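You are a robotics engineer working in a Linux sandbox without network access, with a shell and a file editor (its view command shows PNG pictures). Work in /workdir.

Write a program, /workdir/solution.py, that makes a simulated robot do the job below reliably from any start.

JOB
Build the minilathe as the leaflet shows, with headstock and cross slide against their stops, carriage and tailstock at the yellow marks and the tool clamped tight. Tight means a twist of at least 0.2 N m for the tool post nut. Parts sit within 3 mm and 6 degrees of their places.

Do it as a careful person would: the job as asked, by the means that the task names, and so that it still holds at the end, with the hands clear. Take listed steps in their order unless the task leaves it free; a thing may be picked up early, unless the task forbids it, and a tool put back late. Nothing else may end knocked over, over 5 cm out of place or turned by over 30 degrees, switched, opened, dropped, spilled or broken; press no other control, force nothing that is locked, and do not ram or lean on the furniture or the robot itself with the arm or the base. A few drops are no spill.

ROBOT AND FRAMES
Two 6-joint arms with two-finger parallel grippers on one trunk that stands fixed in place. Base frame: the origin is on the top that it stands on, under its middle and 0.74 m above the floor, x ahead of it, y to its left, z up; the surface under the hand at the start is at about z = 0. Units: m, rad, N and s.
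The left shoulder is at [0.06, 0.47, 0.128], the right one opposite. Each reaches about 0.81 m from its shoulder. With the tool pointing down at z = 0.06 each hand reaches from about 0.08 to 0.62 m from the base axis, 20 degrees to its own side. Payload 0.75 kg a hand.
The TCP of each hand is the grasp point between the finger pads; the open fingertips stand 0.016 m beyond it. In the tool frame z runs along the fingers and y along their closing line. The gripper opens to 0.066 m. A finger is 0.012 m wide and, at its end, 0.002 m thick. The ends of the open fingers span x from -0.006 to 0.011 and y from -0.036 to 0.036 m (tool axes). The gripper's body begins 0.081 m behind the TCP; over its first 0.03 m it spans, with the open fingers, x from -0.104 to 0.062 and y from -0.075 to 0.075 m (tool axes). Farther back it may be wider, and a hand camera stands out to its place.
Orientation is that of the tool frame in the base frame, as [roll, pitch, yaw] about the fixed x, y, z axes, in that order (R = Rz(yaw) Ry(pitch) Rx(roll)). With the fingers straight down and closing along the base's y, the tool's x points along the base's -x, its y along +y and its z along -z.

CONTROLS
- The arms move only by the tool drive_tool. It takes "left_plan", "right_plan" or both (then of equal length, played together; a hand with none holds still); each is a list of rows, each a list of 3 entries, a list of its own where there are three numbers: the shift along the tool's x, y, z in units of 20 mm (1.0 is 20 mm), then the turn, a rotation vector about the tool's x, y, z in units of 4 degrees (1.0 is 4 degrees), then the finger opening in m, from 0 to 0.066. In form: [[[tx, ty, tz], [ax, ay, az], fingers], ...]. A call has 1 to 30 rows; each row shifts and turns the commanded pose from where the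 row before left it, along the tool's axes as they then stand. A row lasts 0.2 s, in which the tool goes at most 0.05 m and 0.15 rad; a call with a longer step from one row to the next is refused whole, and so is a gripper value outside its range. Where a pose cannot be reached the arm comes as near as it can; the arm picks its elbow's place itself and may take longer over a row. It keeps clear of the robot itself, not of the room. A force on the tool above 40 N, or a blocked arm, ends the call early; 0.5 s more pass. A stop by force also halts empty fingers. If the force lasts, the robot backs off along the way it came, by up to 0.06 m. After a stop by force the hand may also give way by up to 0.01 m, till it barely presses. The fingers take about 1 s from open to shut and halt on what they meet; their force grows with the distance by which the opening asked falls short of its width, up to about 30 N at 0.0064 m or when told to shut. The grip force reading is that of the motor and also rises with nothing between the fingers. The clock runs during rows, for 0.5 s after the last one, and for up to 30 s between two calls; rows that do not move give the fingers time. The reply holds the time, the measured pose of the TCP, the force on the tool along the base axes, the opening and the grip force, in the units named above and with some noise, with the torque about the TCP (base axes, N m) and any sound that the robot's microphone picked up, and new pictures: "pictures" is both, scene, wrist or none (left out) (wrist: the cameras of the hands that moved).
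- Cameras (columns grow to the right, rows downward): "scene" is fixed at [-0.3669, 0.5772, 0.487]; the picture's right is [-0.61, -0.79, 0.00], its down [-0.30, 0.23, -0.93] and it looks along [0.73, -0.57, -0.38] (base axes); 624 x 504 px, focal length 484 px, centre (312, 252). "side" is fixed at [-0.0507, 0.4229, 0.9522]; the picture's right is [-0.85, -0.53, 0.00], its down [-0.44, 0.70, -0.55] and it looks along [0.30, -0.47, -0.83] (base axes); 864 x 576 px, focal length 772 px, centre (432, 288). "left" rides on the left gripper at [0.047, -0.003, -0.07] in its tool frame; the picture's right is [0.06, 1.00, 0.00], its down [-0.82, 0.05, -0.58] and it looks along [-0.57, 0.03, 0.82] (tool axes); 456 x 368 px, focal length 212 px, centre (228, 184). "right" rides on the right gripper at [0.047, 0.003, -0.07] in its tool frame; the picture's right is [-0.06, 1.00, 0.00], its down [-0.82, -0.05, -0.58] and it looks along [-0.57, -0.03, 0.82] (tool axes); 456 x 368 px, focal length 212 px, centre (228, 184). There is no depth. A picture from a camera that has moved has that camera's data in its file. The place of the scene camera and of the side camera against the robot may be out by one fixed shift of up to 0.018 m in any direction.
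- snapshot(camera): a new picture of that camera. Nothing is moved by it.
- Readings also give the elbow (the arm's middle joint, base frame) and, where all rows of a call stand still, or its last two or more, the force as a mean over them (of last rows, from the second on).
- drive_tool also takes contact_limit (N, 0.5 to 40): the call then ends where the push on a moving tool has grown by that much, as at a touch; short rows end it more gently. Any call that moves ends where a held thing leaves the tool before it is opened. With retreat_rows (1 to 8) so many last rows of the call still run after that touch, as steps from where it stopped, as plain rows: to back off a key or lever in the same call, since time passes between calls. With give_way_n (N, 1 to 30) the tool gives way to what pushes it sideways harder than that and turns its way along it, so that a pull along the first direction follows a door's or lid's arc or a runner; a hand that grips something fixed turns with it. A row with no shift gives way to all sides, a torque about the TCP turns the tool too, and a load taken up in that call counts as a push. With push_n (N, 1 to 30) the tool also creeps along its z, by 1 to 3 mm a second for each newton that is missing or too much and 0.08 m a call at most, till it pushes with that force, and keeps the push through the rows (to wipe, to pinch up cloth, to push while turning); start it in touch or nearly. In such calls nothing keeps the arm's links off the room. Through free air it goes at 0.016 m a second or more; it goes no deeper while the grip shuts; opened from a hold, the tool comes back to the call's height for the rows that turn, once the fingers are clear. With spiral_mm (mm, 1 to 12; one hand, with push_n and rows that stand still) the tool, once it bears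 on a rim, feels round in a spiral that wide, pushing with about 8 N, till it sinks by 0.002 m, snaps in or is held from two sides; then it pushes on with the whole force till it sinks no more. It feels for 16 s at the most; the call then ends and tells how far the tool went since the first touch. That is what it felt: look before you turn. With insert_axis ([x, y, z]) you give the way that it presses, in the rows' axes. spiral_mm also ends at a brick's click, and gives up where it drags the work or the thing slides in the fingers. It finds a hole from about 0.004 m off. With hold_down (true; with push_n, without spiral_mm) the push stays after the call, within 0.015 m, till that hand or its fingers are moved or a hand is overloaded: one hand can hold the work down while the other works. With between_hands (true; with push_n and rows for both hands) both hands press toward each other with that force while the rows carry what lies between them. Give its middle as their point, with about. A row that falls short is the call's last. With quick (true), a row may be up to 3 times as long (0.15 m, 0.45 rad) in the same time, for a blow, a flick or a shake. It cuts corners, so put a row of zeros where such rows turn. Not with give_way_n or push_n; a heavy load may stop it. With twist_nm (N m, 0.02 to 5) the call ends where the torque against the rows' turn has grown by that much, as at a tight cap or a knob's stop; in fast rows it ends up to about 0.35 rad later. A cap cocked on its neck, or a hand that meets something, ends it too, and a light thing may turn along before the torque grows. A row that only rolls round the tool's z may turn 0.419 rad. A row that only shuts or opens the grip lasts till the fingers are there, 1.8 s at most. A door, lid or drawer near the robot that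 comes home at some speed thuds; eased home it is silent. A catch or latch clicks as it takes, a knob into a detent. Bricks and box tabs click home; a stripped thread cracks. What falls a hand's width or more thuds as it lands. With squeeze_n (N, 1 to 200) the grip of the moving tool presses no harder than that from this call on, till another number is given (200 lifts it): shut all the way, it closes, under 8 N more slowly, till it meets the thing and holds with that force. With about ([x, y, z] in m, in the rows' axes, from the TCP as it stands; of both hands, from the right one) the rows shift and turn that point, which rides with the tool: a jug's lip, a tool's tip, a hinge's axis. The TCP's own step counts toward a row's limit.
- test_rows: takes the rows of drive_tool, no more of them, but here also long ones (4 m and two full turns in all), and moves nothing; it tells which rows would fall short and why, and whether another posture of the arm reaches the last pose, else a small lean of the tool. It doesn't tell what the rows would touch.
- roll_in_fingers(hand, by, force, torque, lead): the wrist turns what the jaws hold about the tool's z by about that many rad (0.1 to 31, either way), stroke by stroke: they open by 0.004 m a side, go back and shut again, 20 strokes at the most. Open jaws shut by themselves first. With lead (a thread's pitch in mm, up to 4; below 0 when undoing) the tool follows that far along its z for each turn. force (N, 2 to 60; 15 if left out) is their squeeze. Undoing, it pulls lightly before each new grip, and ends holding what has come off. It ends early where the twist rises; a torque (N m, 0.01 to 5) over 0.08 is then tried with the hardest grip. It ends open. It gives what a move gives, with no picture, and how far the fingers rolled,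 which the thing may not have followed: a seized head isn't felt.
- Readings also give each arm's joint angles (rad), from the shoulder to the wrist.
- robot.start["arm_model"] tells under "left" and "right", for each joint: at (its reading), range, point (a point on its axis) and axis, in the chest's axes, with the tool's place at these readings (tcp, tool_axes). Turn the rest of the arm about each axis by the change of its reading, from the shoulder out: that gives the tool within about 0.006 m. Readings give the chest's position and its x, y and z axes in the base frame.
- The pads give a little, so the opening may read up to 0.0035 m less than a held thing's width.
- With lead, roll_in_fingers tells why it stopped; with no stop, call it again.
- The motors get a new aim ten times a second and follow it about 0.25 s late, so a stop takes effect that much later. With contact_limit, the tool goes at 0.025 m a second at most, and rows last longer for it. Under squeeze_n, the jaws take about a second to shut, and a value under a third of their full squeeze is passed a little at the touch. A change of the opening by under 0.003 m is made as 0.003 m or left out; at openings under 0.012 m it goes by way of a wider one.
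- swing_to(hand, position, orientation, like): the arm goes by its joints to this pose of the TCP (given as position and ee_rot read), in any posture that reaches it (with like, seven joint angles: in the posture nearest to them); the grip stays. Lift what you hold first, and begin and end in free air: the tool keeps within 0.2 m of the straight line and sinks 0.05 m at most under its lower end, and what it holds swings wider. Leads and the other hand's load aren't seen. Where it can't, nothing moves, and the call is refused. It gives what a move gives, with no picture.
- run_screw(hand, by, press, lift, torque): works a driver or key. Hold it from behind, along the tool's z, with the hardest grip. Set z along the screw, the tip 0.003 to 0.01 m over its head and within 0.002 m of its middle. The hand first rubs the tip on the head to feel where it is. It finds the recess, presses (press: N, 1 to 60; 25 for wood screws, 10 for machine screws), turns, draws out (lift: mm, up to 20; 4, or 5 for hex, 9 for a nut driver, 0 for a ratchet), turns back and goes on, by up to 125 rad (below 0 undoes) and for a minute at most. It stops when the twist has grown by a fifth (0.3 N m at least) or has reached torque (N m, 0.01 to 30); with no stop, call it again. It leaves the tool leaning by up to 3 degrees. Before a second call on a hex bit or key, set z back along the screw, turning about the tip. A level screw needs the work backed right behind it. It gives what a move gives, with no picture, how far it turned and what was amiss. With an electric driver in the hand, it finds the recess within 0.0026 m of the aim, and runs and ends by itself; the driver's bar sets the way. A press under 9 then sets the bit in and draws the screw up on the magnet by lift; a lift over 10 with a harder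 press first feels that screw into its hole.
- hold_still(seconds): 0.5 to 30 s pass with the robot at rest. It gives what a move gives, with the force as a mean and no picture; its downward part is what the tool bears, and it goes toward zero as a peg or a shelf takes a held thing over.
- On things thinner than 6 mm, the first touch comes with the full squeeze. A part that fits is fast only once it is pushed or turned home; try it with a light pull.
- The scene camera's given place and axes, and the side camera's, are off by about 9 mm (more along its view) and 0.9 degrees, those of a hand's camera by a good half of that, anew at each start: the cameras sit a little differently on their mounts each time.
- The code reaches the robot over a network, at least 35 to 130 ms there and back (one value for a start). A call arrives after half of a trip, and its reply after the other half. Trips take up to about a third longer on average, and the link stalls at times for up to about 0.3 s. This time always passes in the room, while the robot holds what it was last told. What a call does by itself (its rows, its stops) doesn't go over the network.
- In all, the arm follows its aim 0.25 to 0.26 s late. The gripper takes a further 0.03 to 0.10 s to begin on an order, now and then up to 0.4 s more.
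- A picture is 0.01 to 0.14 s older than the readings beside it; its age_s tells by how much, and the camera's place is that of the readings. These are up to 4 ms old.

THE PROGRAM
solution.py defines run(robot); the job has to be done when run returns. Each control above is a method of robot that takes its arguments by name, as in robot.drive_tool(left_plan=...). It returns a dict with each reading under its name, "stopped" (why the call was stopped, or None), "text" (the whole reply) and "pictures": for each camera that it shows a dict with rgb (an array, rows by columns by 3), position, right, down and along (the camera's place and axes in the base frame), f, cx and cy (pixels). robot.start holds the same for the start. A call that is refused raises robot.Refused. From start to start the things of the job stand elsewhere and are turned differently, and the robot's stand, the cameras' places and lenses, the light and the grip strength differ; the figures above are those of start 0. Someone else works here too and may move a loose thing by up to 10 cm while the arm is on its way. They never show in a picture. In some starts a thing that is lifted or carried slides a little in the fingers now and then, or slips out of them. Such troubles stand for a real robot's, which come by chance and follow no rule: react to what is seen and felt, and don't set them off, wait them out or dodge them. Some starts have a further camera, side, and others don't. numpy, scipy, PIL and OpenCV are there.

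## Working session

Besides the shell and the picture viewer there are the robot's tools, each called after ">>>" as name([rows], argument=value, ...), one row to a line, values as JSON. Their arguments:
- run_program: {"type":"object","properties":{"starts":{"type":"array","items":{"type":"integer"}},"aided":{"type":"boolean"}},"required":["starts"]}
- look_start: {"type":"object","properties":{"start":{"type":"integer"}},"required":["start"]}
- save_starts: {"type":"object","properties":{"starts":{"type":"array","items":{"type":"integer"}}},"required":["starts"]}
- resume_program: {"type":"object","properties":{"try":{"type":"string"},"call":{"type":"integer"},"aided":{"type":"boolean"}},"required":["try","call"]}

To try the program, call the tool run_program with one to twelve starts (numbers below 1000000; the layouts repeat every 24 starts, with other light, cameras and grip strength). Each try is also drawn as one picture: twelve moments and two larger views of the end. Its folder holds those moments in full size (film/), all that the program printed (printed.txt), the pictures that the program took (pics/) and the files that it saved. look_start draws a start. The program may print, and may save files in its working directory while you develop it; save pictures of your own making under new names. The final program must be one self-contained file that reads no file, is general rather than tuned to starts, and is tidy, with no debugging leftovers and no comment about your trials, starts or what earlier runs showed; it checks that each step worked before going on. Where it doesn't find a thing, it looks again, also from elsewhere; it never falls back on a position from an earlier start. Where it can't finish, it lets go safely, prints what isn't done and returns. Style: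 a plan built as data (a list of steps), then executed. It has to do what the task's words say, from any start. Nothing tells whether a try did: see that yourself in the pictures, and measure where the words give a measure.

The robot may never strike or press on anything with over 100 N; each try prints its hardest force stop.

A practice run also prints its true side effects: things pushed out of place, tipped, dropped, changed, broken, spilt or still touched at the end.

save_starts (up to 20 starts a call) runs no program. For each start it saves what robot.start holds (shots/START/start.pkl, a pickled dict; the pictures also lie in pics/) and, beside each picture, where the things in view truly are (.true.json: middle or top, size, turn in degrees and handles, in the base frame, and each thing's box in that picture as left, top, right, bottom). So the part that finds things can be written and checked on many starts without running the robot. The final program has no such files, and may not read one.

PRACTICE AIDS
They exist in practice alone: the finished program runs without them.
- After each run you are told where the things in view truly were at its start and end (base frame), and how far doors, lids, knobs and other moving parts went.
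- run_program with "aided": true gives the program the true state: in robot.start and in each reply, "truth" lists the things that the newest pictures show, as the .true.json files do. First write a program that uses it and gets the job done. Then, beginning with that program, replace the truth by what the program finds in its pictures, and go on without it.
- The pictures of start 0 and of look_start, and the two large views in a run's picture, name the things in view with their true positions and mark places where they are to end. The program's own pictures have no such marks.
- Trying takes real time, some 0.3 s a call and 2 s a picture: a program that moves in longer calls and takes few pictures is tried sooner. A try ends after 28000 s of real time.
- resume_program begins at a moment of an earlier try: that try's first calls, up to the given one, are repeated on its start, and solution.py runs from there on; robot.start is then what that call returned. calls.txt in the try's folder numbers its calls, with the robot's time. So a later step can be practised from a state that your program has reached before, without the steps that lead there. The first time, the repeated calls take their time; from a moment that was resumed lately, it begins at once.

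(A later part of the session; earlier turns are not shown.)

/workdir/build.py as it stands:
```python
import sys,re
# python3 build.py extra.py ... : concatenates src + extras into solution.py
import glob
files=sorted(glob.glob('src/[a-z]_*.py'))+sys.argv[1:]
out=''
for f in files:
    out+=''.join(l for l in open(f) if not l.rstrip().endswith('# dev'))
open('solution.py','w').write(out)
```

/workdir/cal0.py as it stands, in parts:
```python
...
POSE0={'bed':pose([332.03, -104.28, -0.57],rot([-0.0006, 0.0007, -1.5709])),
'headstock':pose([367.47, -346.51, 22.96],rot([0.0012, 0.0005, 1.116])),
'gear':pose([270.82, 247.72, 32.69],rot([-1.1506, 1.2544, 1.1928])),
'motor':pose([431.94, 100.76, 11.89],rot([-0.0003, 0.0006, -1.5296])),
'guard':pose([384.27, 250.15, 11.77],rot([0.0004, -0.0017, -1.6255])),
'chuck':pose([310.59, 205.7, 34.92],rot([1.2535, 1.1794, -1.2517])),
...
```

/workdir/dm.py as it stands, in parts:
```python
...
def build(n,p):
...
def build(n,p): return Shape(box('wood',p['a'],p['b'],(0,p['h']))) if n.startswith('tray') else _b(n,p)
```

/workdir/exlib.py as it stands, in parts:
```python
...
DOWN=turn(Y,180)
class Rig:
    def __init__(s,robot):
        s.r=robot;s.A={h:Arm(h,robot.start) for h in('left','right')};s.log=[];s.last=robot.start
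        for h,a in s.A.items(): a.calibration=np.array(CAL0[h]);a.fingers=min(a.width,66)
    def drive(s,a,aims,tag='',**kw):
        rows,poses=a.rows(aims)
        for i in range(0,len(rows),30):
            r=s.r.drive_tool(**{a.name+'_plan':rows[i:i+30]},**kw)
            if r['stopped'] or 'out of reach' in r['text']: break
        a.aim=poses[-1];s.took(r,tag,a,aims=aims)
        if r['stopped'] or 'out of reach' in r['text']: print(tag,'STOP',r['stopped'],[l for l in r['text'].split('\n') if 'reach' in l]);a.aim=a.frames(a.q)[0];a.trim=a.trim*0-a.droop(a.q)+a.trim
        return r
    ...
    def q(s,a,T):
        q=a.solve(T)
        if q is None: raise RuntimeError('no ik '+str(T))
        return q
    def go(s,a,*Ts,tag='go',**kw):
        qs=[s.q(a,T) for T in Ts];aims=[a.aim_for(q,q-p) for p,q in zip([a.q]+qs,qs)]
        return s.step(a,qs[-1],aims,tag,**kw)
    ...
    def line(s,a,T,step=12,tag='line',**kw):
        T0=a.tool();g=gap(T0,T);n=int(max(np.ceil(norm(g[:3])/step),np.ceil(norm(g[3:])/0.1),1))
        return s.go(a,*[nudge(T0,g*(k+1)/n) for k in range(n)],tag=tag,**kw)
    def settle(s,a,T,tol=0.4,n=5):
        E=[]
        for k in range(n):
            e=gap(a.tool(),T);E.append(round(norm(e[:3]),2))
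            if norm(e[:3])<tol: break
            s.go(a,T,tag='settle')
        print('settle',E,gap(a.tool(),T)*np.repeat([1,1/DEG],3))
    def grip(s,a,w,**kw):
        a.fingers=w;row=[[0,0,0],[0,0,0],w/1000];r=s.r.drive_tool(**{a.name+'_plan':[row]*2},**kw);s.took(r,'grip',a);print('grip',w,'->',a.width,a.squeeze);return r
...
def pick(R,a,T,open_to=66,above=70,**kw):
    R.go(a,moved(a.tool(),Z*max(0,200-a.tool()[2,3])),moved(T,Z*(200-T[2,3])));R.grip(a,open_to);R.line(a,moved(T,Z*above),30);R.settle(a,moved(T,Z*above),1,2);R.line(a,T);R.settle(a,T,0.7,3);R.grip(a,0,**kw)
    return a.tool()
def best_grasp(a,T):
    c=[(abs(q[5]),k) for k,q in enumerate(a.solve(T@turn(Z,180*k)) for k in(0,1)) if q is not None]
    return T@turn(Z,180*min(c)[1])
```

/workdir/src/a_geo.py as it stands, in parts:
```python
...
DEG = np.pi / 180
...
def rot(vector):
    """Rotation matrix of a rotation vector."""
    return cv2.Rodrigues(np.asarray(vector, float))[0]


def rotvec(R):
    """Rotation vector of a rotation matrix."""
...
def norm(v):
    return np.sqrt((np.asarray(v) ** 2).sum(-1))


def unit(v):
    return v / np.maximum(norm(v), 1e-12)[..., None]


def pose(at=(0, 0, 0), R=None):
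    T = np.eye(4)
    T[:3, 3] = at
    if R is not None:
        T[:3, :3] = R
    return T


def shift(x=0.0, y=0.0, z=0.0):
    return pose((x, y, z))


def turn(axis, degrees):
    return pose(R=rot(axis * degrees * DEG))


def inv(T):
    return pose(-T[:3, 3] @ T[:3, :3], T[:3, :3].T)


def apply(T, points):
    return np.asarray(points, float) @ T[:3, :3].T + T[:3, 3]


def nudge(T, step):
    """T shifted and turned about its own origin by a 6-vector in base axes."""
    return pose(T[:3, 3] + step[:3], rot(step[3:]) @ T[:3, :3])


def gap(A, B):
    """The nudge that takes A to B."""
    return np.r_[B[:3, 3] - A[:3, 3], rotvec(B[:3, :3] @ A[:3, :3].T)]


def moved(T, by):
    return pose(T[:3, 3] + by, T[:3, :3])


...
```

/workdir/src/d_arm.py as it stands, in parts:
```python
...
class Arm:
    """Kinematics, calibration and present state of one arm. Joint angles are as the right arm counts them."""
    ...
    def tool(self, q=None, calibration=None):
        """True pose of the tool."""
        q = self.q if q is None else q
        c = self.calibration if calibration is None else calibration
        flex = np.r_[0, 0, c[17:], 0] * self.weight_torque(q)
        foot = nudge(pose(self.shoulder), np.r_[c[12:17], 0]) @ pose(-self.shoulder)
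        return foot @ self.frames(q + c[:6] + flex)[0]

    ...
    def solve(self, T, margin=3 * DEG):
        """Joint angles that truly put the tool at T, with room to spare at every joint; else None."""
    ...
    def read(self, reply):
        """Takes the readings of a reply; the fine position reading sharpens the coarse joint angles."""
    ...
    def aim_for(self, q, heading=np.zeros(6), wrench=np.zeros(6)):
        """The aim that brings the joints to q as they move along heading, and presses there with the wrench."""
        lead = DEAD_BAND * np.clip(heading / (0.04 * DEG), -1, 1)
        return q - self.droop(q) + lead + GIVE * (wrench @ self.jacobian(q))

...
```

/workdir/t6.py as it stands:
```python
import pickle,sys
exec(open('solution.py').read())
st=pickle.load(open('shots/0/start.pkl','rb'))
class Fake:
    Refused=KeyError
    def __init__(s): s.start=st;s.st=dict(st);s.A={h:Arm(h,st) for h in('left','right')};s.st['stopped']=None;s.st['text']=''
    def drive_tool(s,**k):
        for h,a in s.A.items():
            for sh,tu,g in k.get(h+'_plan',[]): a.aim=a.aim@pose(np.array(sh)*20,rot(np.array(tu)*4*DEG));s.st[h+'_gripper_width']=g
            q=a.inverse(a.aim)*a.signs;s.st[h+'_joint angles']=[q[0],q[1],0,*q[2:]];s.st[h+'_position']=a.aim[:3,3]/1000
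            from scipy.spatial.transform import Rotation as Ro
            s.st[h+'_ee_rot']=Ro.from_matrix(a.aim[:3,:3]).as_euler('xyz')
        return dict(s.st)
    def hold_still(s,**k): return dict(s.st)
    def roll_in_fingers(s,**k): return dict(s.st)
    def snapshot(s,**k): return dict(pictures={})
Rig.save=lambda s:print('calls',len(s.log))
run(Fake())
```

View /workdir/v/a.png

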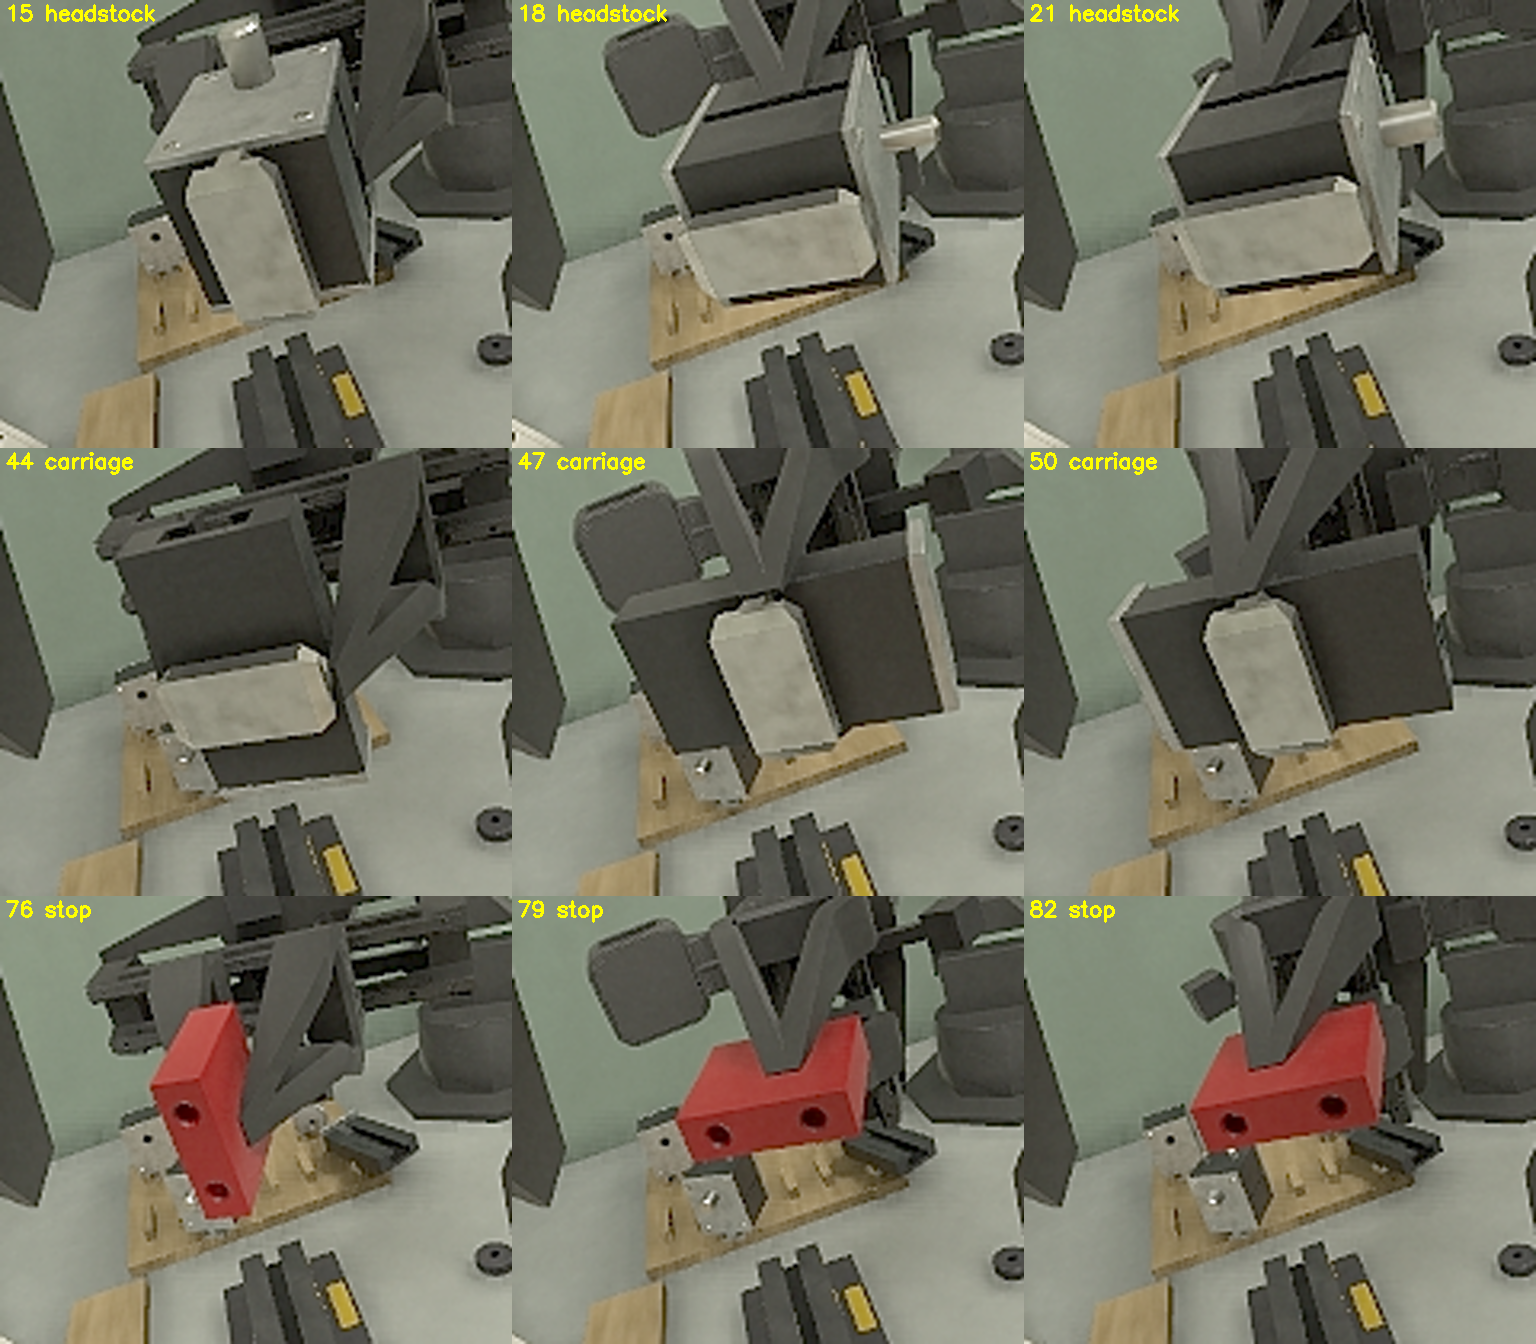

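View /workdir/v/b.png

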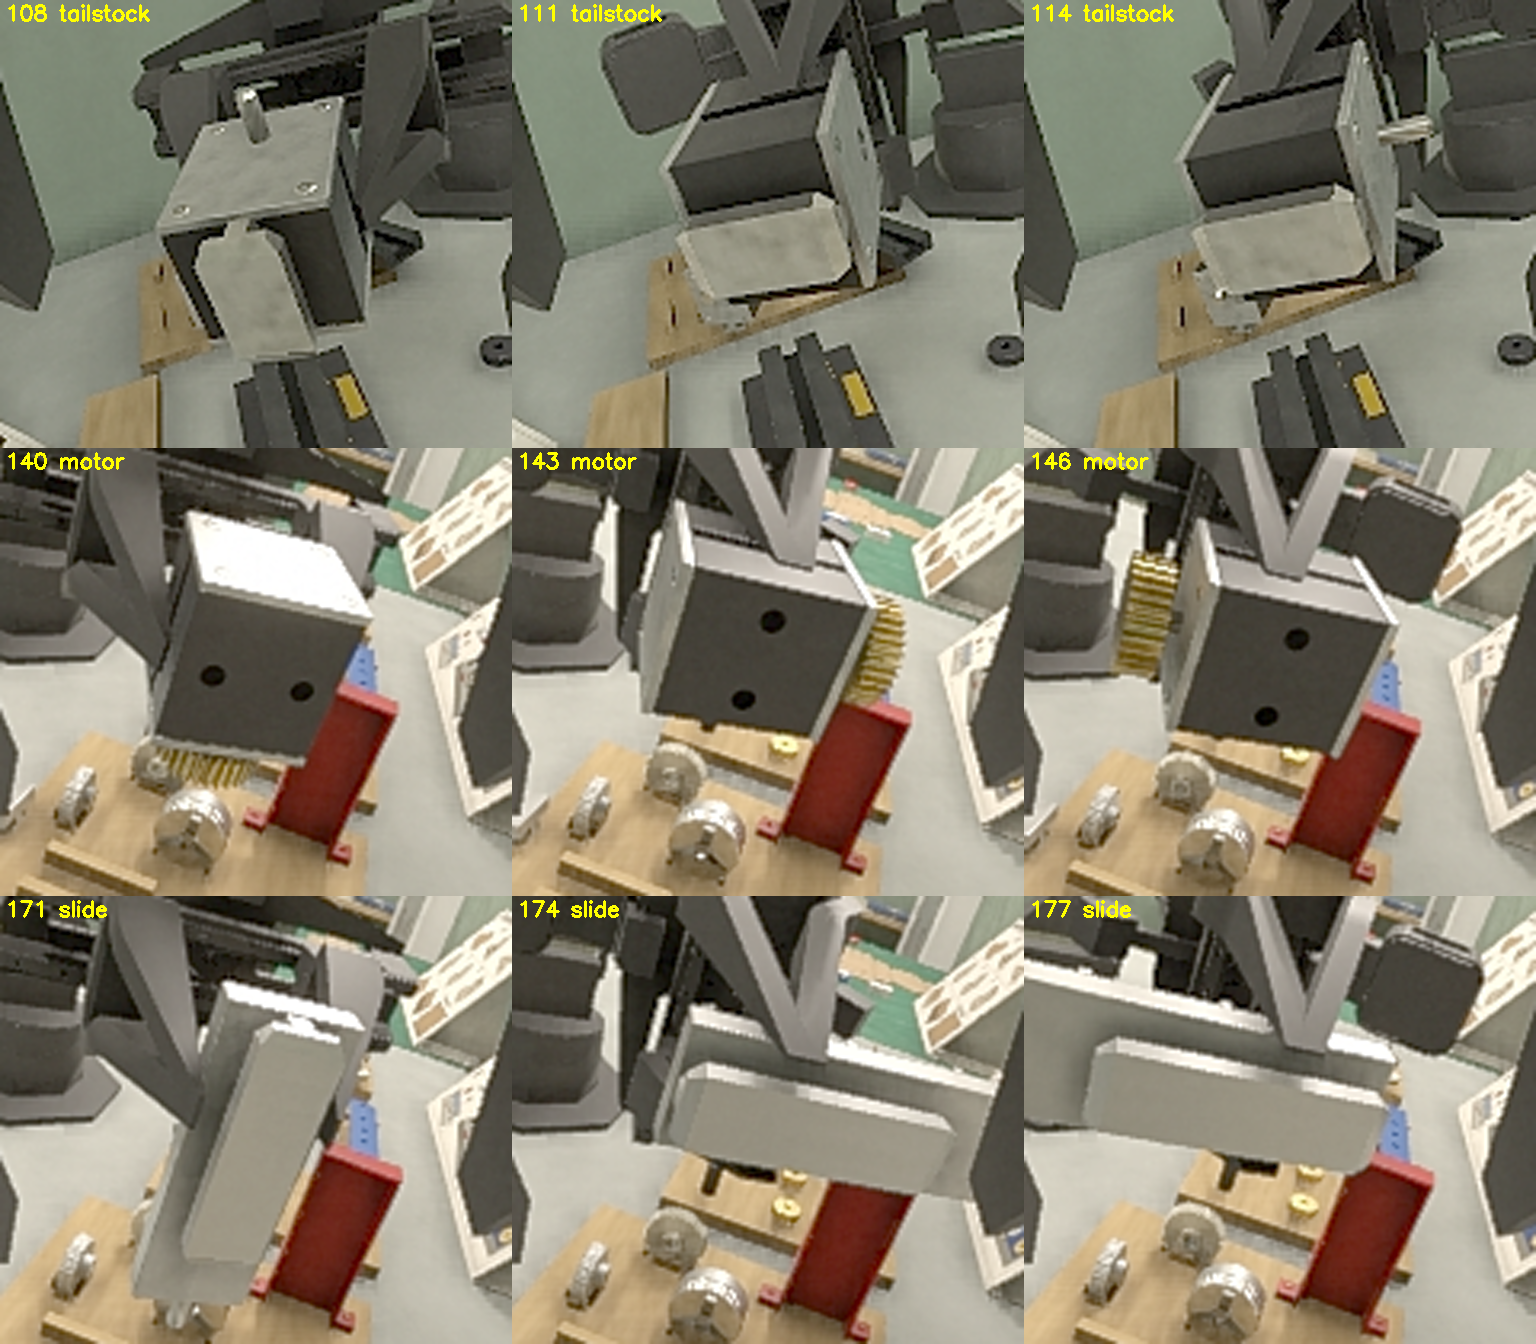

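```bash
cd /workdir && cat > t8.py <<'E'
import pickle,numpy as np
np.set_printoptions(precision=2,suppress=True,linewidth=190,floatmode='fixed',sign=' ')
L=pickle.load(open('runs/008_start0/log.pkl','rb'))
for i,r in enumerate(L[:66]):
    h=r['hand']
    if h=='right' and 'aims' in r and (r['tag'] in('settle','line')):
        q0=L[i-1]['q'][h];q=r['q'][h];a=r['aims']
        print(i,r['tag'][:3],'want',np.degrees(r['goal']-q0),'err',np.degrees(q-r['goal']),'lead-q',np.degrees(a[-2]-q), r['right_force'] if r['stopped'] else '')
print(L[10]['text'])
E
python3 t8.py
```

```text
2 lin want [  0.27   2.31   9.58   0.12 -12.05   0.25] err [ 0.29 -0.33  0.12 -0.03 -0.00  0.40] lead-q [ 0.12  0.30  0.27  0.33 -0.30  0.01] 
3 set want [-0.29  0.33 -0.12  0.03  0.00 -0.40] err [ 0.12 -0.03  0.09 -0.12 -0.03  0.27] lead-q [-0.34  0.27 -0.51  0.41  0.02 -0.61] 
4 lin want [ -0.09   5.63   7.72   0.15 -13.36  -0.30] err [-0.33 -0.14 -0.19  0.07  0.48 -0.23] lead-q [ 0.14  0.37  0.42  0.29 -0.75 -0.33] 
5 set want [ 0.33  0.14  0.19 -0.07 -0.48  0.23] err [ 0.11 -0.01 -0.16 -0.02 -0.02 -0.21] lead-q [ 0.24  0.35  0.54 -0.05 -0.64  0.28] 
6 set want [-0.11  0.01  0.16  0.02  0.02  0.21] err [ 0.01 -0.01  0.11  0.11 -0.04  0.21] lead-q [-0.15 -0.06  0.40  0.16 -0.21  0.03] 
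7 set want [-0.01  0.01 -0.11 -0.11  0.04 -0.21] err [-0.00 -0.03  0.06 -0.15 -0.07  0.12] lead-q [ 0.02 -0.04 -0.36  0.01  0.02 -0.49] 
9 lin want [ -0.06  -8.07 -17.31  -0.01  25.35  -0.02] err [ 0.01  0.73  0.39 -0.06 -0.40  0.02] lead-q [ 0.00 -1.50 -0.74  0.26  0.40 -0.29] 
24 lin want [ -0.03   6.75  16.23   0.36 -23.17  -1.21] err [ 0.12  0.24 -0.48 -0.05  0.03  0.07] lead-q [-0.12 -0.54  0.79  0.41 -0.33 -0.38] 
25 set want [-0.12 -0.24  0.48  0.05 -0.03 -0.07] err [ 0.10 -0.19  0.28 -0.06 -0.09  0.07] lead-q [-0.37 -1.50  0.41  0.47 -0.17 -0.43] 
26 set want [-0.10  0.19 -0.28  0.06  0.09 -0.07] err [ 0.09 -0.17  0.19 -0.07  0.42  0.07] lead-q [-0.44 -0.17 -0.44  0.52 -0.11 -0.49] 
27 set want [-0.09  0.17 -0.19  0.07 -0.42 -0.07] err [ 0.02  0.04  0.09 -0.04 -0.38  0.07] lead-q [-0.45 -0.24 -0.49  0.55 -0.20 -0.55] 
28 lin want [-0.02  1.41  1.34  0.04 -2.49 -0.07] err [ 0.00 -0.33  0.18  0.10  0.19 -0.12] lead-q [-0.29  0.09  0.07  0.34 -0.46 -0.38] 
30 lin want [ -0.04  -7.73 -17.45  -0.13  25.24  -0.20] err [-0.03 -0.02 -0.26  0.03 -0.27 -0.09] lead-q [-0.26 -1.12 -0.36  0.10  0.41 -0.34] 
33 lin want [ -0.09   5.00  15.76   0.22 -20.40  -0.21] err [-0.21  0.19  0.15  0.04 -0.04 -0.16] lead-q [-0.26  0.41  0.42  0.56 -0.35 -0.36] 
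34 set want [ 0.21 -0.19 -0.15 -0.04  0.04  0.16] err [-0.09 -0.20 -0.02 -0.09  0.09  0.04] lead-q [ 0.09 -0.55 -0.25  0.21  0.09  0.01] 
35 set want [ 0.09  0.20  0.02  0.09 -0.09 -0.04] err [-0.08  0.55 -0.03  0.11 -0.34  0.03] lead-q [ 0.15  0.06  0.31  0.53 -0.09 -0.46] 
36 lin want [  0.14   8.89   8.41  -0.05 -17.45  -0.08] err [-0.10 -0.05  0.01 -0.04  0.06 -0.31] lead-q [ 0.15  0.16  0.48  0.34 -0.21  0.01] 
38 lin want [ -0.16 -14.18 -23.83  -0.05  37.96  -0.04] err [ 0.30 -0.58  0.29 -0.03  0.05  0.22] lead-q [-0.40 -0.39 -0.53  0.39  0.31 -0.26] 
53 lin want [ -0.13  12.13  21.97   0.80 -34.41  -1.13] err [-0.01  0.66 -0.59 -0.18  0.45  0.46] lead-q [-0.42 -0.08  0.59  0.63 -0.40 -0.70] 
54 set want [ 0.01 -0.66  0.59  0.18 -0.45 -0.46] err [ 0.00 -0.42 -0.04 -0.09 -0.06  0.35] lead-q [-0.28 -0.73  0.52  0.69 -0.25 -0.96] 
55 set want [-0.00  0.42  0.04  0.09  0.06 -0.35] err [ 0.05  0.36  0.25  0.16  0.16 -0.35] lead-q [-0.37  0.03  0.26  0.51  0.14 -0.54] 
56 set want [-0.05 -0.36 -0.25 -0.16 -0.16  0.35] err [-0.02 -0.78  0.04 -0.18 -0.02  0.18] lead-q [-0.53 -0.32 -0.45  0.28 -0.37 -0.35] 
57 lin want [ 0.03  3.31  1.50  0.19 -4.03 -0.18] err [ 0.09  0.23 -0.22  0.07  0.03  0.15] lead-q [-0.35  0.48  0.50  0.62 -0.41 -0.90] 
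59 lin want [ -0.27 -14.36 -23.62  -0.04  37.99  -0.32] err [-0.13 -0.39  0.51  0.04 -0.35 -0.31] lead-q [-0.48 -0.20 -0.77  0.37  0.51 -0.56] 
62 lin want [ -0.18   5.42  14.29  -0.64 -20.08   0.24] err [ 0.28 -3.24 -5.79  0.45  9.56 -0.01] lead-q [-0.91  3.80  5.66 -0.80 -9.72  0.02] [-2.0, -0.1, -3.6]
63 set want [-0.28  3.24  5.79 -0.45 -9.56  0.01] err [ 0.41 -0.83 -1.26  0.26  2.28  0.08] lead-q [-0.61  1.41  1.62 -0.48 -2.56 -0.04] [-2.1, 0.3, -3.6]
64 set want [-0.41  0.83  1.26 -0.26 -2.28 -0.08] err [ 0.46 -0.26 -0.49  0.20  0.16  0.40] lead-q [-0.66  0.85  0.85 -0.42 -0.44 -0.62] 
65 lin want [ -0.48   8.44   7.20  -0.21 -15.02  -0.40] err [ 0.58 -0.23 -0.17 -0.24  0.41  0.20] lead-q [-1.15  0.98  0.93 -0.12 -0.81 -0.73] 
time: 18.9
left_position: [0.3956, 0.4698, 0.2038]
left_ee_rot: [3.14, -0.016, 3.141]
left_force: [-1.2, -0.1, -0.1]
left_mean force: [-1.62, -0.06, -0.69]
left_moment: [-0.04, -0.07, -0.01]
left_gripper_width: 0.066
left_grasp_force: 0.1
left_joint angles: [0.002, -0.065, 0.0, 1.73, -0.002, 1.494, 0.002]
left_elbow: [0.1, 0.4699, 0.4311]
right_position: [0.3676, -0.3475, 0.1953]
right_ee_rot: [3.093, -0.01, -2.067]
right_force: [2.2, 0.7, -4.1]
right_mean force: [2.45, 0.82, -3.64]
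right_moment: [-0.15, 0.15, 0.0]
right_gripper_width: 0.0457
right_grasp_force: 29.9
right_joint angles: [0.361, -0.061, 0.0, 1.752, 0.03, 1.492, -0.717]
right_elbow: [0.099, -0.455, 0.431]
chest position: [-0.0001, 0.0001, 0.1279]
chest axes: [[1.0, 0.0, 0.0], [0.0, 1.0, 0.0], [0.0, 0.0, 1.0]]
```

```bash
cd /workdir && cat >> exlib.py <<'E'
def truth(R,*names):
    r=R.r.drive_tool(left_plan=[[[0,0,0],[0,0,0],R.A['left'].fingers/1000]],pictures='scene')
    for t in r.get('truth',[]):
        if any(n in t['name'] for n in names): print('   T',t['name'],np.array(t['centre'])*1000,t.get('yaw'),t.get('tilt'))
def take(R,a,n,g,T=None,**kw):
    T=POSE0[n] if T is None else T
    G=best_grasp(a,T@g) if kw.pop('flip',True) else T@g;U=pick(R,a,G,**kw);e=inv(G)@U;w=rotvec(e)
    held=inv(G@pose((e[0,3],0,e[2,3]),rot(Y*w[1])))@T
    R.line(a,moved(U,Z*(210-U[2,3])),25);return held
def report(a,held,goal,tag):
    e=inv(goal)@a.tool()@held;print(tag,'off',e[:3,3],rotvec(e)/DEG,'F',a.force@goal[:3,:3],'w',round(a.width,1))
def approach(R,a,held,T):
    U=T@inv(held);R.go(a,moved(U,Z*(230-U[2,3])));R.line(a,moved(U,Z*20),25);R.line(a,U);R.settle(a,U,0.6,4)
def push(R,a,held,goal,d,dists,tag):
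    d=np.array(d,float);prev=None
    for x in dists:
        U=goal@shift(*(d*x))@inv(held);T0=a.tool() if prev is None else prev;g=gap(T0,U);n=int(np.ceil(norm(g[:3])/8));prev=U
        qs=[R.q(a,nudge(T0,g*(k+1)/n)) for k in range(n)];h=qs[-1]-R.q(a,T0)
        r=R.drive(a,[a.aim_for(q,h) for q in qs]+[a.aim_for(qs[-1],h)]*2,tag);report(a,held,goal,f'{tag} {x}')
        if r['stopped']: break
def leave(R,a,w=66):
    R.drive(a,[a.aim_for(a.q)]*2);R.grip(a,w);U=a.tool();R.line(a,U@shift(0,0,-50));U=a.tool();R.line(a,moved(U,Z*(240-U[2,3])),30)
E
sed -i 's/E.append(round(norm(e\[:3\]),2))/E.append(round(float(norm(e[:3])),2))/' exlib.py
cat > exp3.py <<'E'

def main(R,L,A):
    B=POSE0['bed'];H=B@shift(-99.4,0,44.2)
    held=take(R,A,'headstock',shift(0,0,44)@DOWN)
    approach(R,A,held,H@shift(268));push(R,A,held,H,(-1,0,0),(-260,-254,-245,-225,-150,-60,-10,0,5),'head');truth(R,'bed','head');push(R,A,held,H,(-1,0,0),(10,),'head');truth(R,'bed','head')
    leave(R,A);R.go(A,shift(300,-400,260)@DOWN);truth(R,'bed','head')
E
python3 build.py cal0.py exlib.py exp3.py && python3 t6.py | tail -3; python3 -c "
import json;print(json.load(open('shots/0/pics/000_scene.true.json'))[0] if 0 else open('shots/0/pics/000_scene.true.json').read()[:500])"
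```

```text
head 10 off [-11.2   -1.52   0.79] [-0.01 -0.03 -0.02] F [ 1.  -0.5  0.6] w 0.0
grip 66 -> 66.0 0.1
calls 22
{"time_s": 0.0, "things": [{"name": "lathe bed", "centre": [0.332, -0.104, 0.026], "size": [0.312, 0.09, 0.052], "yaw": -90.0, "tilt": 0, "foot_top_z": [0.0, 0.052], "box": [289, 254, 420, 318]}, {"name": "headstock", "centre": [0.367, -0.346, 0.05], "size": [0.082, 0.046, 0.076], "yaw": 64.0, "tilt": 0, "foot_top_z": [0.012, 0.088], "box": [403, 224, 435, 256]}, {"name": "spindle gear", "centre": [0.271, 0.255, 0.033], "size": [0.042, 0.042, 0.015], "yaw": -86.0, "tilt": 90, "foot_top_z": [0.01Traceback (most recent call last):
  File "/workdir/t6.py", line 18, in <module>
    run(Fake())
    ~~~^^^^^^^^
  File "<string>", line 547, in run
  File "<string>", line 582, in main
  File "<string>", line 576, in leave
  File "<string>", line 524, in line
  File "<string>", line 516, in go
  File "<string>", line 513, in q
RuntimeError: no ik [[  0.     1.     0.01 330.5 ]
 [  1.    -0.     0.01   6.15]
 [  0.01   0.01  -1.   194.05]
 [  0.     0.     0.     1.  ]]
```

```bash
cd /workdir && python3 - <<'E'
s=open('exlib.py').read()
s=s.replace("U=a.tool();R.line(a,moved(U,Z*(240-U[2,3])),30)\n","R.line(a,high(a,a.tool(),240),30)\n")
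s=s.replace("R.go(a,moved(U,Z*(230-U[2,3])));","R.go(a,high(a,U,230));")
s=s.replace("R.line(a,moved(U,Z*(210-U[2,3])),25);return held","R.line(a,high(a,U,210),25);return held")
s=s.replace("R.go(a,moved(a.tool(),Z*max(0,200-a.tool()[2,3])),moved(T,Z*(200-T[2,3])))","R.go(a,high(a,a.tool(),max(200,a.tool()[2,3])),high(a,T,200))")
s+='''def high(a,U,z):
    U=moved(U,Z*(z-U[2,3]));out=unit((U[:3,3]-a.shoulder)*(1,1,0))
    for k in range(30):
        V=nudge(U,np.r_[0,0,0,np.cross(out,Z)*k*3*DEG])
        if a.solve(V,6*DEG) is not None: return V
'''
open('exlib.py','w').write(s)
E
python3 build.py cal0.py exlib.py exp3.py && python3 t6.py | tail -1
```

```text
calls 24
```

>>> run_program(starts=[0], aided=true)

```text
start 0: the program ran to its end; ended at 58 s after 32 calls; force stops 0; side effects: none; picture: runs/009_start0/film.png
truly, at the start (base frame, m): lathe bed middle [0.332, -0.104, 0.026], turned -90.0 degrees; headstock middle [0.367, -0.346, 0.05], turned 64.0 degrees; spindle gear middle [0.271, 0.255, 0.033], turned -86.0 degrees; motor unit middle [0.431, 0.109, 0.032], turned -88.0 degrees; gear guard middle [0.384, 0.25, 0.078], turned -93.0 degrees; lathe chuck middle [0.31, 0.191, 0.035], turned -100.0 degrees; carriage middle [0.223, -0.362, 0.029], turned -155.0 degrees; cross slide middle [0.146, 0.173, 0.028], turned -95.0 degrees; tool post middle [0.162, -0.07, 0.006], turned 40.0 degrees; turning tool middle [0.473, -0.154, 0.023], turned -91.0 degrees; clamp ring middle [0.48, -0.065, 0.016], turned -146.0 degrees; tailstock middle [0.42, -0.492, 0.046], turned -89.0 degrees; tail centre middle [0.349, -0.477, 0.028], turned 91.0 degrees; end stop middle [0.321, -0.572, 0.021], turned -117.0 degrees; handwheel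 middle [0.233, 0.197, 0.029], turned -93.0 degrees; handwheel middle [0.259, -0.445, 0.029], turned -94.0 degrees
truly, at the end (base frame, m): lathe bed middle [0.332, -0.104, 0.026], turned -90.0 degrees; headstock middle [0.332, -0.005, 0.071], turned -90.0 degrees; spindle gear middle [0.271, 0.255, 0.033], turned -86.0 degrees; motor unit middle [0.431, 0.109, 0.032], turned -88.0 degrees; gear guard middle [0.384, 0.25, 0.078], turned -93.0 degrees; lathe chuck middle [0.31, 0.191, 0.035], turned -100.0 degrees; carriage middle [0.223, -0.362, 0.029], turned -155.0 degrees; cross slide middle [0.146, 0.173, 0.028], turned -95.0 degrees; tool post middle [0.162, -0.07, 0.006], turned 40.0 degrees; turning tool middle [0.473, -0.154, 0.023], turned -91.0 degrees; clamp ring middle [0.48, -0.065, 0.016], turned -146.0 degrees; tailstock middle [0.42, -0.492, 0.046], turned -89.0 degrees; tail centre middle [0.349, -0.477, 0.028], turned 91.0 degrees; end stop middle [0.321, -0.572, 0.021], turned -117.0 degrees; handwheel middle [0.233, 0.197, 0.029], turned -93.0 degrees; handwheel middle [0.259, -0.445, 0.029], turned -91.0 degrees
grip 66 -> 66.0 0.1
settle [0.95] [ 0.74  0.37 -0.45  0.02  0.    0.1 ]
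settle [2.13, 0.53] [ 0.13 -0.09 -0.5  -0.13  0.1  -0.01]
grip 0 -> 45.699999999999996 30.0
settle [1.74, 1.22, 1.41, 1.38] [ 0.66  0.72 -0.2   0.27 -0.17  0.19]
head -260 off [259.04   1.08   0.13] [ 0.02  0.4  -0.14] F [ 7.3 -6.4 -1.2] w 45.7
head -254 off [253.6   -0.01   0.34] [ 0.05 -0.02 -0.09] F [ 4.2 -4.7 -2. ] w 45.7
head -245 off [244.89   0.04   0.21] [-0.11 -0.02 -0.01] F [ 5.2 -5.1 -4.7] w 45.7
head -225 off [224.36   0.65   0.38] [-0.06  0.08 -0.09] F [ 6.3  -6.7  -3.71] w 45.7
head -150 off [149.23   0.24   0.56] [ 0.05  0.18 -0.44] F [ 7.9 -4.5 -2.3] w 45.7
head -60 off [59.75 -0.08  0.65] [-0.05  0.    0.15] F [ 9.3  -6.99 -5.51] w 45.7
head -10 off [9.24 0.84 0.61] [ 0.11  0.09 -0.12] F [13.6  -9.1  -3.11] w 45.7
head 0 off [0.83 0.9  0.46] [ 0.06 -0.21  0.03] F [15.6  -9.8  -3.71] w 45.7
head 5 off [1.03 0.78 0.68] [-0.24 -1.05  0.04] F [ 22.4  -12.7   -2.21] w 45.7
   T lathe bed [ 332. -104.   26.] -90.0 0
   T headstock [333.  -5.  71.] -90.0 1
head 10 off [1.44 0.63 0.83] [-0.8  -1.98 -0.08] F [ 32.9  -16.6    1.79] w 45.7
   T lathe bed [ 332. -104.   26.] -90.0 0
   T headstock [333.  -5.  71.] -90.0 1
grip 66 -> 65.8 0.2
   T lathe bed [ 332. -104.   26.] -90.0 0
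   T headstock [332.  -5.  71.] -90.0 0
```

```bash
cd /workdir
python3 - <<'E'
s=open('exlib.py').read()
s=s.replace("s.r=robot;s.A={h:Arm(h,robot.start)","s.r=robot;print('arm_model' in robot.start);st=dict(robot.start);st.setdefault('arm_model',{h:{'point':[0,[.06,y,0]]} for h,y in(('left',.47),('right',-.47))});s.A={h:Arm(h,st)")
s+='''def wgrasp(T,at,z,y,back=0):
    z=unit(np.array(z,float));y=np.array(y,float);y=unit(y-z*(y@z));return inv(T)@pose(apply(T,at)-z*back,np.c_[np.cross(y,z),y,z])
'''
open('exlib.py','w').write(s)
E
cat > exp4.py <<'E'

def main(R,L,A):
    B=POSE0['bed'];H=B@shift(-99.4,0,44.2)
    T=POSE0['gear'];g=wgrasp(T,(0,0,11.5),-Z*.866-T[:3,2]*.5,np.cross(Z,T[:3,2]),8);held=take(R,L,'gear',g)
    G=H@shift(-24.8,0,37.7)@turn(Y,-90);G=min((G@turn(Z,a) for a in range(0,360,2)),key=lambda G:norm(gap(G,T)[3:]))
    approach(R,L,held,G@shift(0,0,22));push(R,L,held,G,(0,0,-1),(-17,-13,-9,-5,0),'gear');truth(R,'gear','head');push(R,L,held,G,(0,0,-1),(4,8),'gear');truth(R,'gear','head')
    leave(R,L);truth(R,'gear','head')
    T=POSE0['chuck'];g=wgrasp(T,(0,0,13),-Z*.97-T[:3,2]*.1,np.cross(Z,T[:3,2]),8);held=take(R,L,'chuck',g)
    G=H@shift(24.8,0,37.7)@turn(Y,90);G=min((G@turn(Z,a) for a in range(0,360,2)),key=lambda G:norm(gap(G,T)[3:]))
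    approach(R,L,held,G@shift(0,0,22));push(R,L,held,G,(0,0,-1),(-17,-13,-9,-5,0),'chuck');truth(R,'chuck','head');push(R,L,held,G,(0,0,-1),(4,8),'chuck');truth(R,'chuck','head')
    leave(R,L);truth(R,'gear','head','chuck')
    held=take(R,L,'motor',shift(0,0,26)@DOWN);G=H@shift(0,0,55.4)
    approach(R,L,held,G@shift(0,0,16));push(R,L,held,G,(0,0,-1),(-11,-8,-4,0,3,6),'motor');truth(R,'motor','head')
    leave(R,L);truth(R,'gear','head','chuck','motor')
E
python3 build.py cal0.py exlib.py exp4.py && python3 t6.py | tail -1; tail -3 runs/009_start0/calls.txt
```

```text
calls 27
30 53.6 s drive_tool
31 57.2 s drive_tool
32 58.0 s drive_toolTraceback (most recent call last):
  File "/workdir/t6.py", line 18, in <module>
    run(Fake())
    ~~~^^^^^^^^
  File "<string>", line 547, in run
  File "<string>", line 593, in main
  File "<string>", line 567, in approach
  File "<string>", line 524, in line
  File "<string>", line 516, in go
  File "<string>", line 513, in q
RuntimeError: no ik [[  0.01   0.99   0.16 331.92]
 [  0.98   0.02  -0.21 -65.14]
 [ -0.21   0.15  -0.97 192.36]
 [  0.     0.     0.     1.  ]]
```

```bash
cd /workdir && sed -i 's/-Z\*.97-T\[:3,2\]\*.1/-Z*.87+T[:3,2]*.5/' exp4.py && python3 build.py cal0.py exlib.py exp4.py && python3 t6.py | tail -1
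```

```text
calls 59
```

>>> resume_program(try="009_start0", call=32, aided=true)

```text
start 0: the program ran to its end; ended at 202 s after 94 calls; force stops 4, the hardest at 50 N; side effects: none; picture: runs/010_start0/film.png
truly, at the start (base frame, m): lathe bed middle [0.332, -0.104, 0.026], turned -90.0 degrees; headstock middle [0.367, -0.346, 0.05], turned 64.0 degrees; spindle gear middle [0.271, 0.255, 0.033], turned -86.0 degrees; motor unit middle [0.431, 0.109, 0.032], turned -88.0 degrees; gear guard middle [0.384, 0.25, 0.078], turned -93.0 degrees; lathe chuck middle [0.31, 0.191, 0.035], turned -100.0 degrees; carriage middle [0.223, -0.362, 0.029], turned -155.0 degrees; cross slide middle [0.146, 0.173, 0.028], turned -95.0 degrees; tool post middle [0.162, -0.07, 0.006], turned 40.0 degrees; turning tool middle [0.473, -0.154, 0.023], turned -91.0 degrees; clamp ring middle [0.48, -0.065, 0.016], turned -146.0 degrees; tailstock middle [0.42, -0.492, 0.046], turned -89.0 degrees; tail centre middle [0.349, -0.477, 0.028], turned 91.0 degrees; end stop middle [0.321, -0.572, 0.021], turned -117.0 degrees; handwheel middle [0.233, 0.197, 0.029], turned -93.0 degrees; handwheel middle [0.259, -0.445, 0.029], turned -94.0 degrees
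truly, at the end (base frame, m): lathe bed middle [0.332, -0.104, 0.026], turned -90.0 degrees; headstock middle [0.332, -0.013, 0.071], turned -90.0 degrees; spindle gear middle [0.332, 0.021, 0.082], turned 89.0 degrees; motor unit middle [0.331, 0.01, 0.125], turned -90.0 degrees; gear guard middle [0.385, 0.25, 0.078], turned -94.0 degrees; lathe chuck middle [0.31, 0.191, 0.035], turned -95.0 degrees; carriage middle [0.223, -0.362, 0.029], turned -155.0 degrees; cross slide middle [0.146, 0.173, 0.028], turned -95.0 degrees; tool post middle [0.162, -0.07, 0.006], turned 40.0 degrees; turning tool middle [0.473, -0.154, 0.023], turned -91.0 degrees; clamp ring middle [0.48, -0.065, 0.016], turned -146.0 degrees; tailstock middle [0.42, -0.492, 0.046], turned -89.0 degrees; tail centre middle [0.349, -0.477, 0.028], turned 91.0 degrees; end stop middle [0.321, -0.572, 0.021], turned -117.0 degrees; handwheel middle [0.233, 0.197, 0.029], turned -93.0 degrees; handwheel middle [0.259, -0.445, 0.029], turned -91.0 degrees
 commanded pose is now the measured one []
settle STOP stopped in row 4 (left hand): the force on the tool passed its limit at 50 N (the readings are from after the stop); the commanded pose is now the measured one []
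settle STOP stopped in row 4 (left hand): the force on the tool passed its limit at 45 N (the readings are from after the stop); the commanded pose is now the measured one []
settle [38.18, 39.46, 37.83] [ -2.12  19.32 -33.45   3.63   6.77   5.16]
grip 0 -> 0.0 20.8
settle [3.51, 3.35, 1.16, 1.77] [ 2.34 -2.02  4.53 -0.49 -0.47  0.11]
chuck -17 off [ 1.78  0.89 18.11] [-0.14  0.04  0.03] F [-0.51  9.1  13.1 ] w 0.0
chuck -13 off [ 2.27  1.36 13.83] [-0.1   0.05  0.08] F [-0.21  8.7  13.2 ] w 0.0
chuck -9 off [ 2.15  0.66 10.09] [-0.05  0.06  0.06] F [-0.01  8.1  13.3 ] w 0.0
chuck -5 off [1.88 0.46 5.47] [-0.09  0.04 -0.03] F [ 1.09  8.5  12.3 ] w 0.0
chuck 0 off [0.91 0.43 0.84] [-0.02 -0.02 -0.04] F [-0.61  8.7  13.1 ] w 0.0
   T headstock [332. -13.  71.] -90.0 0
   T lathe chuck [310. 191.  35.] -100.0 90
chuck 4 off [ 2.37  0.97 -3.11] [0.03 0.   0.02] F [ 0.79  7.6  11.3 ] w 0.0
chuck 8 off [ 2.1   0.83 -6.31] [ 0.02 -0.01 -0.04] F [ 0.29  9.2  12.  ] w 0.0
   T headstock [332. -13.  71.] -90.0 0
   T lathe chuck [310. 191.  35.] -100.0 90
grip 66 -> 66.0 0.1
   T headstock [332. -13.  71.] -90.0 0
   T spindle gear [332.  21.  82.] 180.0 90
   T gear guard [385. 250.  78.] -94.0 0
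   T lathe chuck [310. 191.  35.] -100.0 90
grip 66 -> 66.0 0.1
settle [2.82, 1.74] [-1.04  0.75 -0.28  0.45  0.36 -0.04]
settle [2.4, 1.16, 1.98] [ 0.07 -0.06  0.84 -0.1  -0.06 -0.08]
grip 0 -> 43.9 30.2
settle [6.57, 0.86, 2.37, 4.47] [-0.46 -0.67  2.72 -0.28 -0.02  0.11]
motor -11 off [ 0.04 -1.14 13.06] [-0.27  0.13 -0.14] F [12.7   8.7  -0.99] w 43.9
motor -8 off [-0.04 -0.97  9.47] [-0.12 -0.12 -0.11] F [19.1  11.6   2.21] w 43.9
motor -4 off [ 0.05 -0.89  9.33] [ 0.05 -0.36 -0.12] F [17.2   9.8   3.71] w 43.9
motor 0 off [ 0.12 -0.88  9.34] [ 0.23 -0.69 -0.17] F [16.5   9.7   3.91] w 43.9
motor 3 off [ 0.2  -0.92  9.36] [ 0.39 -0.95 -0.18] F [14.3   9.1   6.61] w 43.9
motor 6 off [ 0.23 -0.94  9.23] [ 0.52 -1.19 -0.12] F [10.7   6.2   6.81] w 43.9
   T headstock [332. -13.  71.] -90.0 0
   T motor unit [331.   3. 129.] -90.0 1
grip 66 -> 65.9 0.0
   T headstock [332. -13.  71.] -90.0 0
   T spindle gear [332.  21.  82.] 89.0 90
   T motor unit [331.  10. 125.] -90.0 11
   T gear guard [385. 250.  78.] -94.0 0
   T lathe chuck [310. 191.  35.] -95.0 90
```

```bash
cd /workdir && head -32 runs/010_start0/printed.txt | cut -c1-200
```

```text
True
grip 66 -> 66.0 0.1
settle [2.1, 1.54] [ 0.85 -0.39  1.06 -0.15 -0.12 -0.27]
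settle [2.51, 0.88, 2.47] [-1.24  0.71 -0.62  0.17  0.24 -0.32]
grip 0 -> 40.800000000000004 30.2
settle [1.63, 1.42, 0.94, 0.68] [-1.31 -1.25  0.28 -0.21 -0.03 -0.4 ]
gear -17 off [-0.2   2.03 16.29] [ 0.04 -0.07  0.12] F [0.62 6.08 7.9 ] w 40.8
gear -13 off [-0.04  0.71 12.75] [-0.09 -0.01  0.1 ] F [1.21 5.86 7.3 ] w 40.8
gear -9 off [-0.12  0.66  9.8 ] [-0.14 -0.14  0.16] F [1.73 6.34 6.5 ] w 40.8
gear -5 off [0.14 0.97 5.46] [-0.12 -0.07  0.16] F [0.57 4.78 6.3 ] w 40.8
gear 0 off [0.09 0.63 2.06] [-0.27 -0.14  0.18] F [1.44 6.75 9.1 ] w 40.8
   T headstock [332.  -6.  71.] -90.0 0
   T spindle gear [332.  28.  82.] 20.0 90
   T gear guard [384. 250.  78.] -93.0 0
gear 4 off [-0.19  0.11 -1.38] [-0.24 -0.17  0.07] F [0.69 5.38 8.2 ] w 40.8
gear 8 off [-0.11  0.3  -5.45] [-0.23 -0.15  0.06] F [1.41 5.85 8.1 ] w 40.8
   T headstock [332. -13.  71.] -90.0 0
   T spindle gear [332.  21.  82.] 24.0 90
   T gear guard [384. 250.  78.] -93.0 0
grip 66 -> 65.8 0.0
   T headstock [332. -13.  71.] -90.0 0
   T spindle gear [332.  21.  82.] 180.0 90
   T gear guard [384. 250.  78.] -93.0 0
grip 66 -> 65.8 0.1
settle [2.52, 1.43] [ 2.03 -0.65  1.63  0.04 -0.27  0.25]
line STOP stopped in row 7 (left hand): the force on the tool passed its limit at 42 N (the readings are from after the stop); the commanded pose is now the measured one []
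settle STOP stopped in row 4 (left hand): the force on the tool passed its limit at 46 N (the readings are from after the stop); the commanded pose is now the measured one []
settle STOP stopped in row 4 (left hand): the force on the tool passed its limit at 50 N (the readings are from after the stop); the commanded pose is now the measured one []
settle STOP stopped in row 4 (left hand): the force on the tool passed its limit at 45 N (the readings are from after the stop); the commanded pose is now the measured one []
settle [38.18, 39.46, 37.83] [ -2.12  19.32 -33.45   3.63   6.77   5.16]
grip 0 -> 0.0 20.8
settle [3.51, 3.35, 1.16, 1.77] [ 2.34 -2.02  4.53 -0.49 -0.47  0.11]
```

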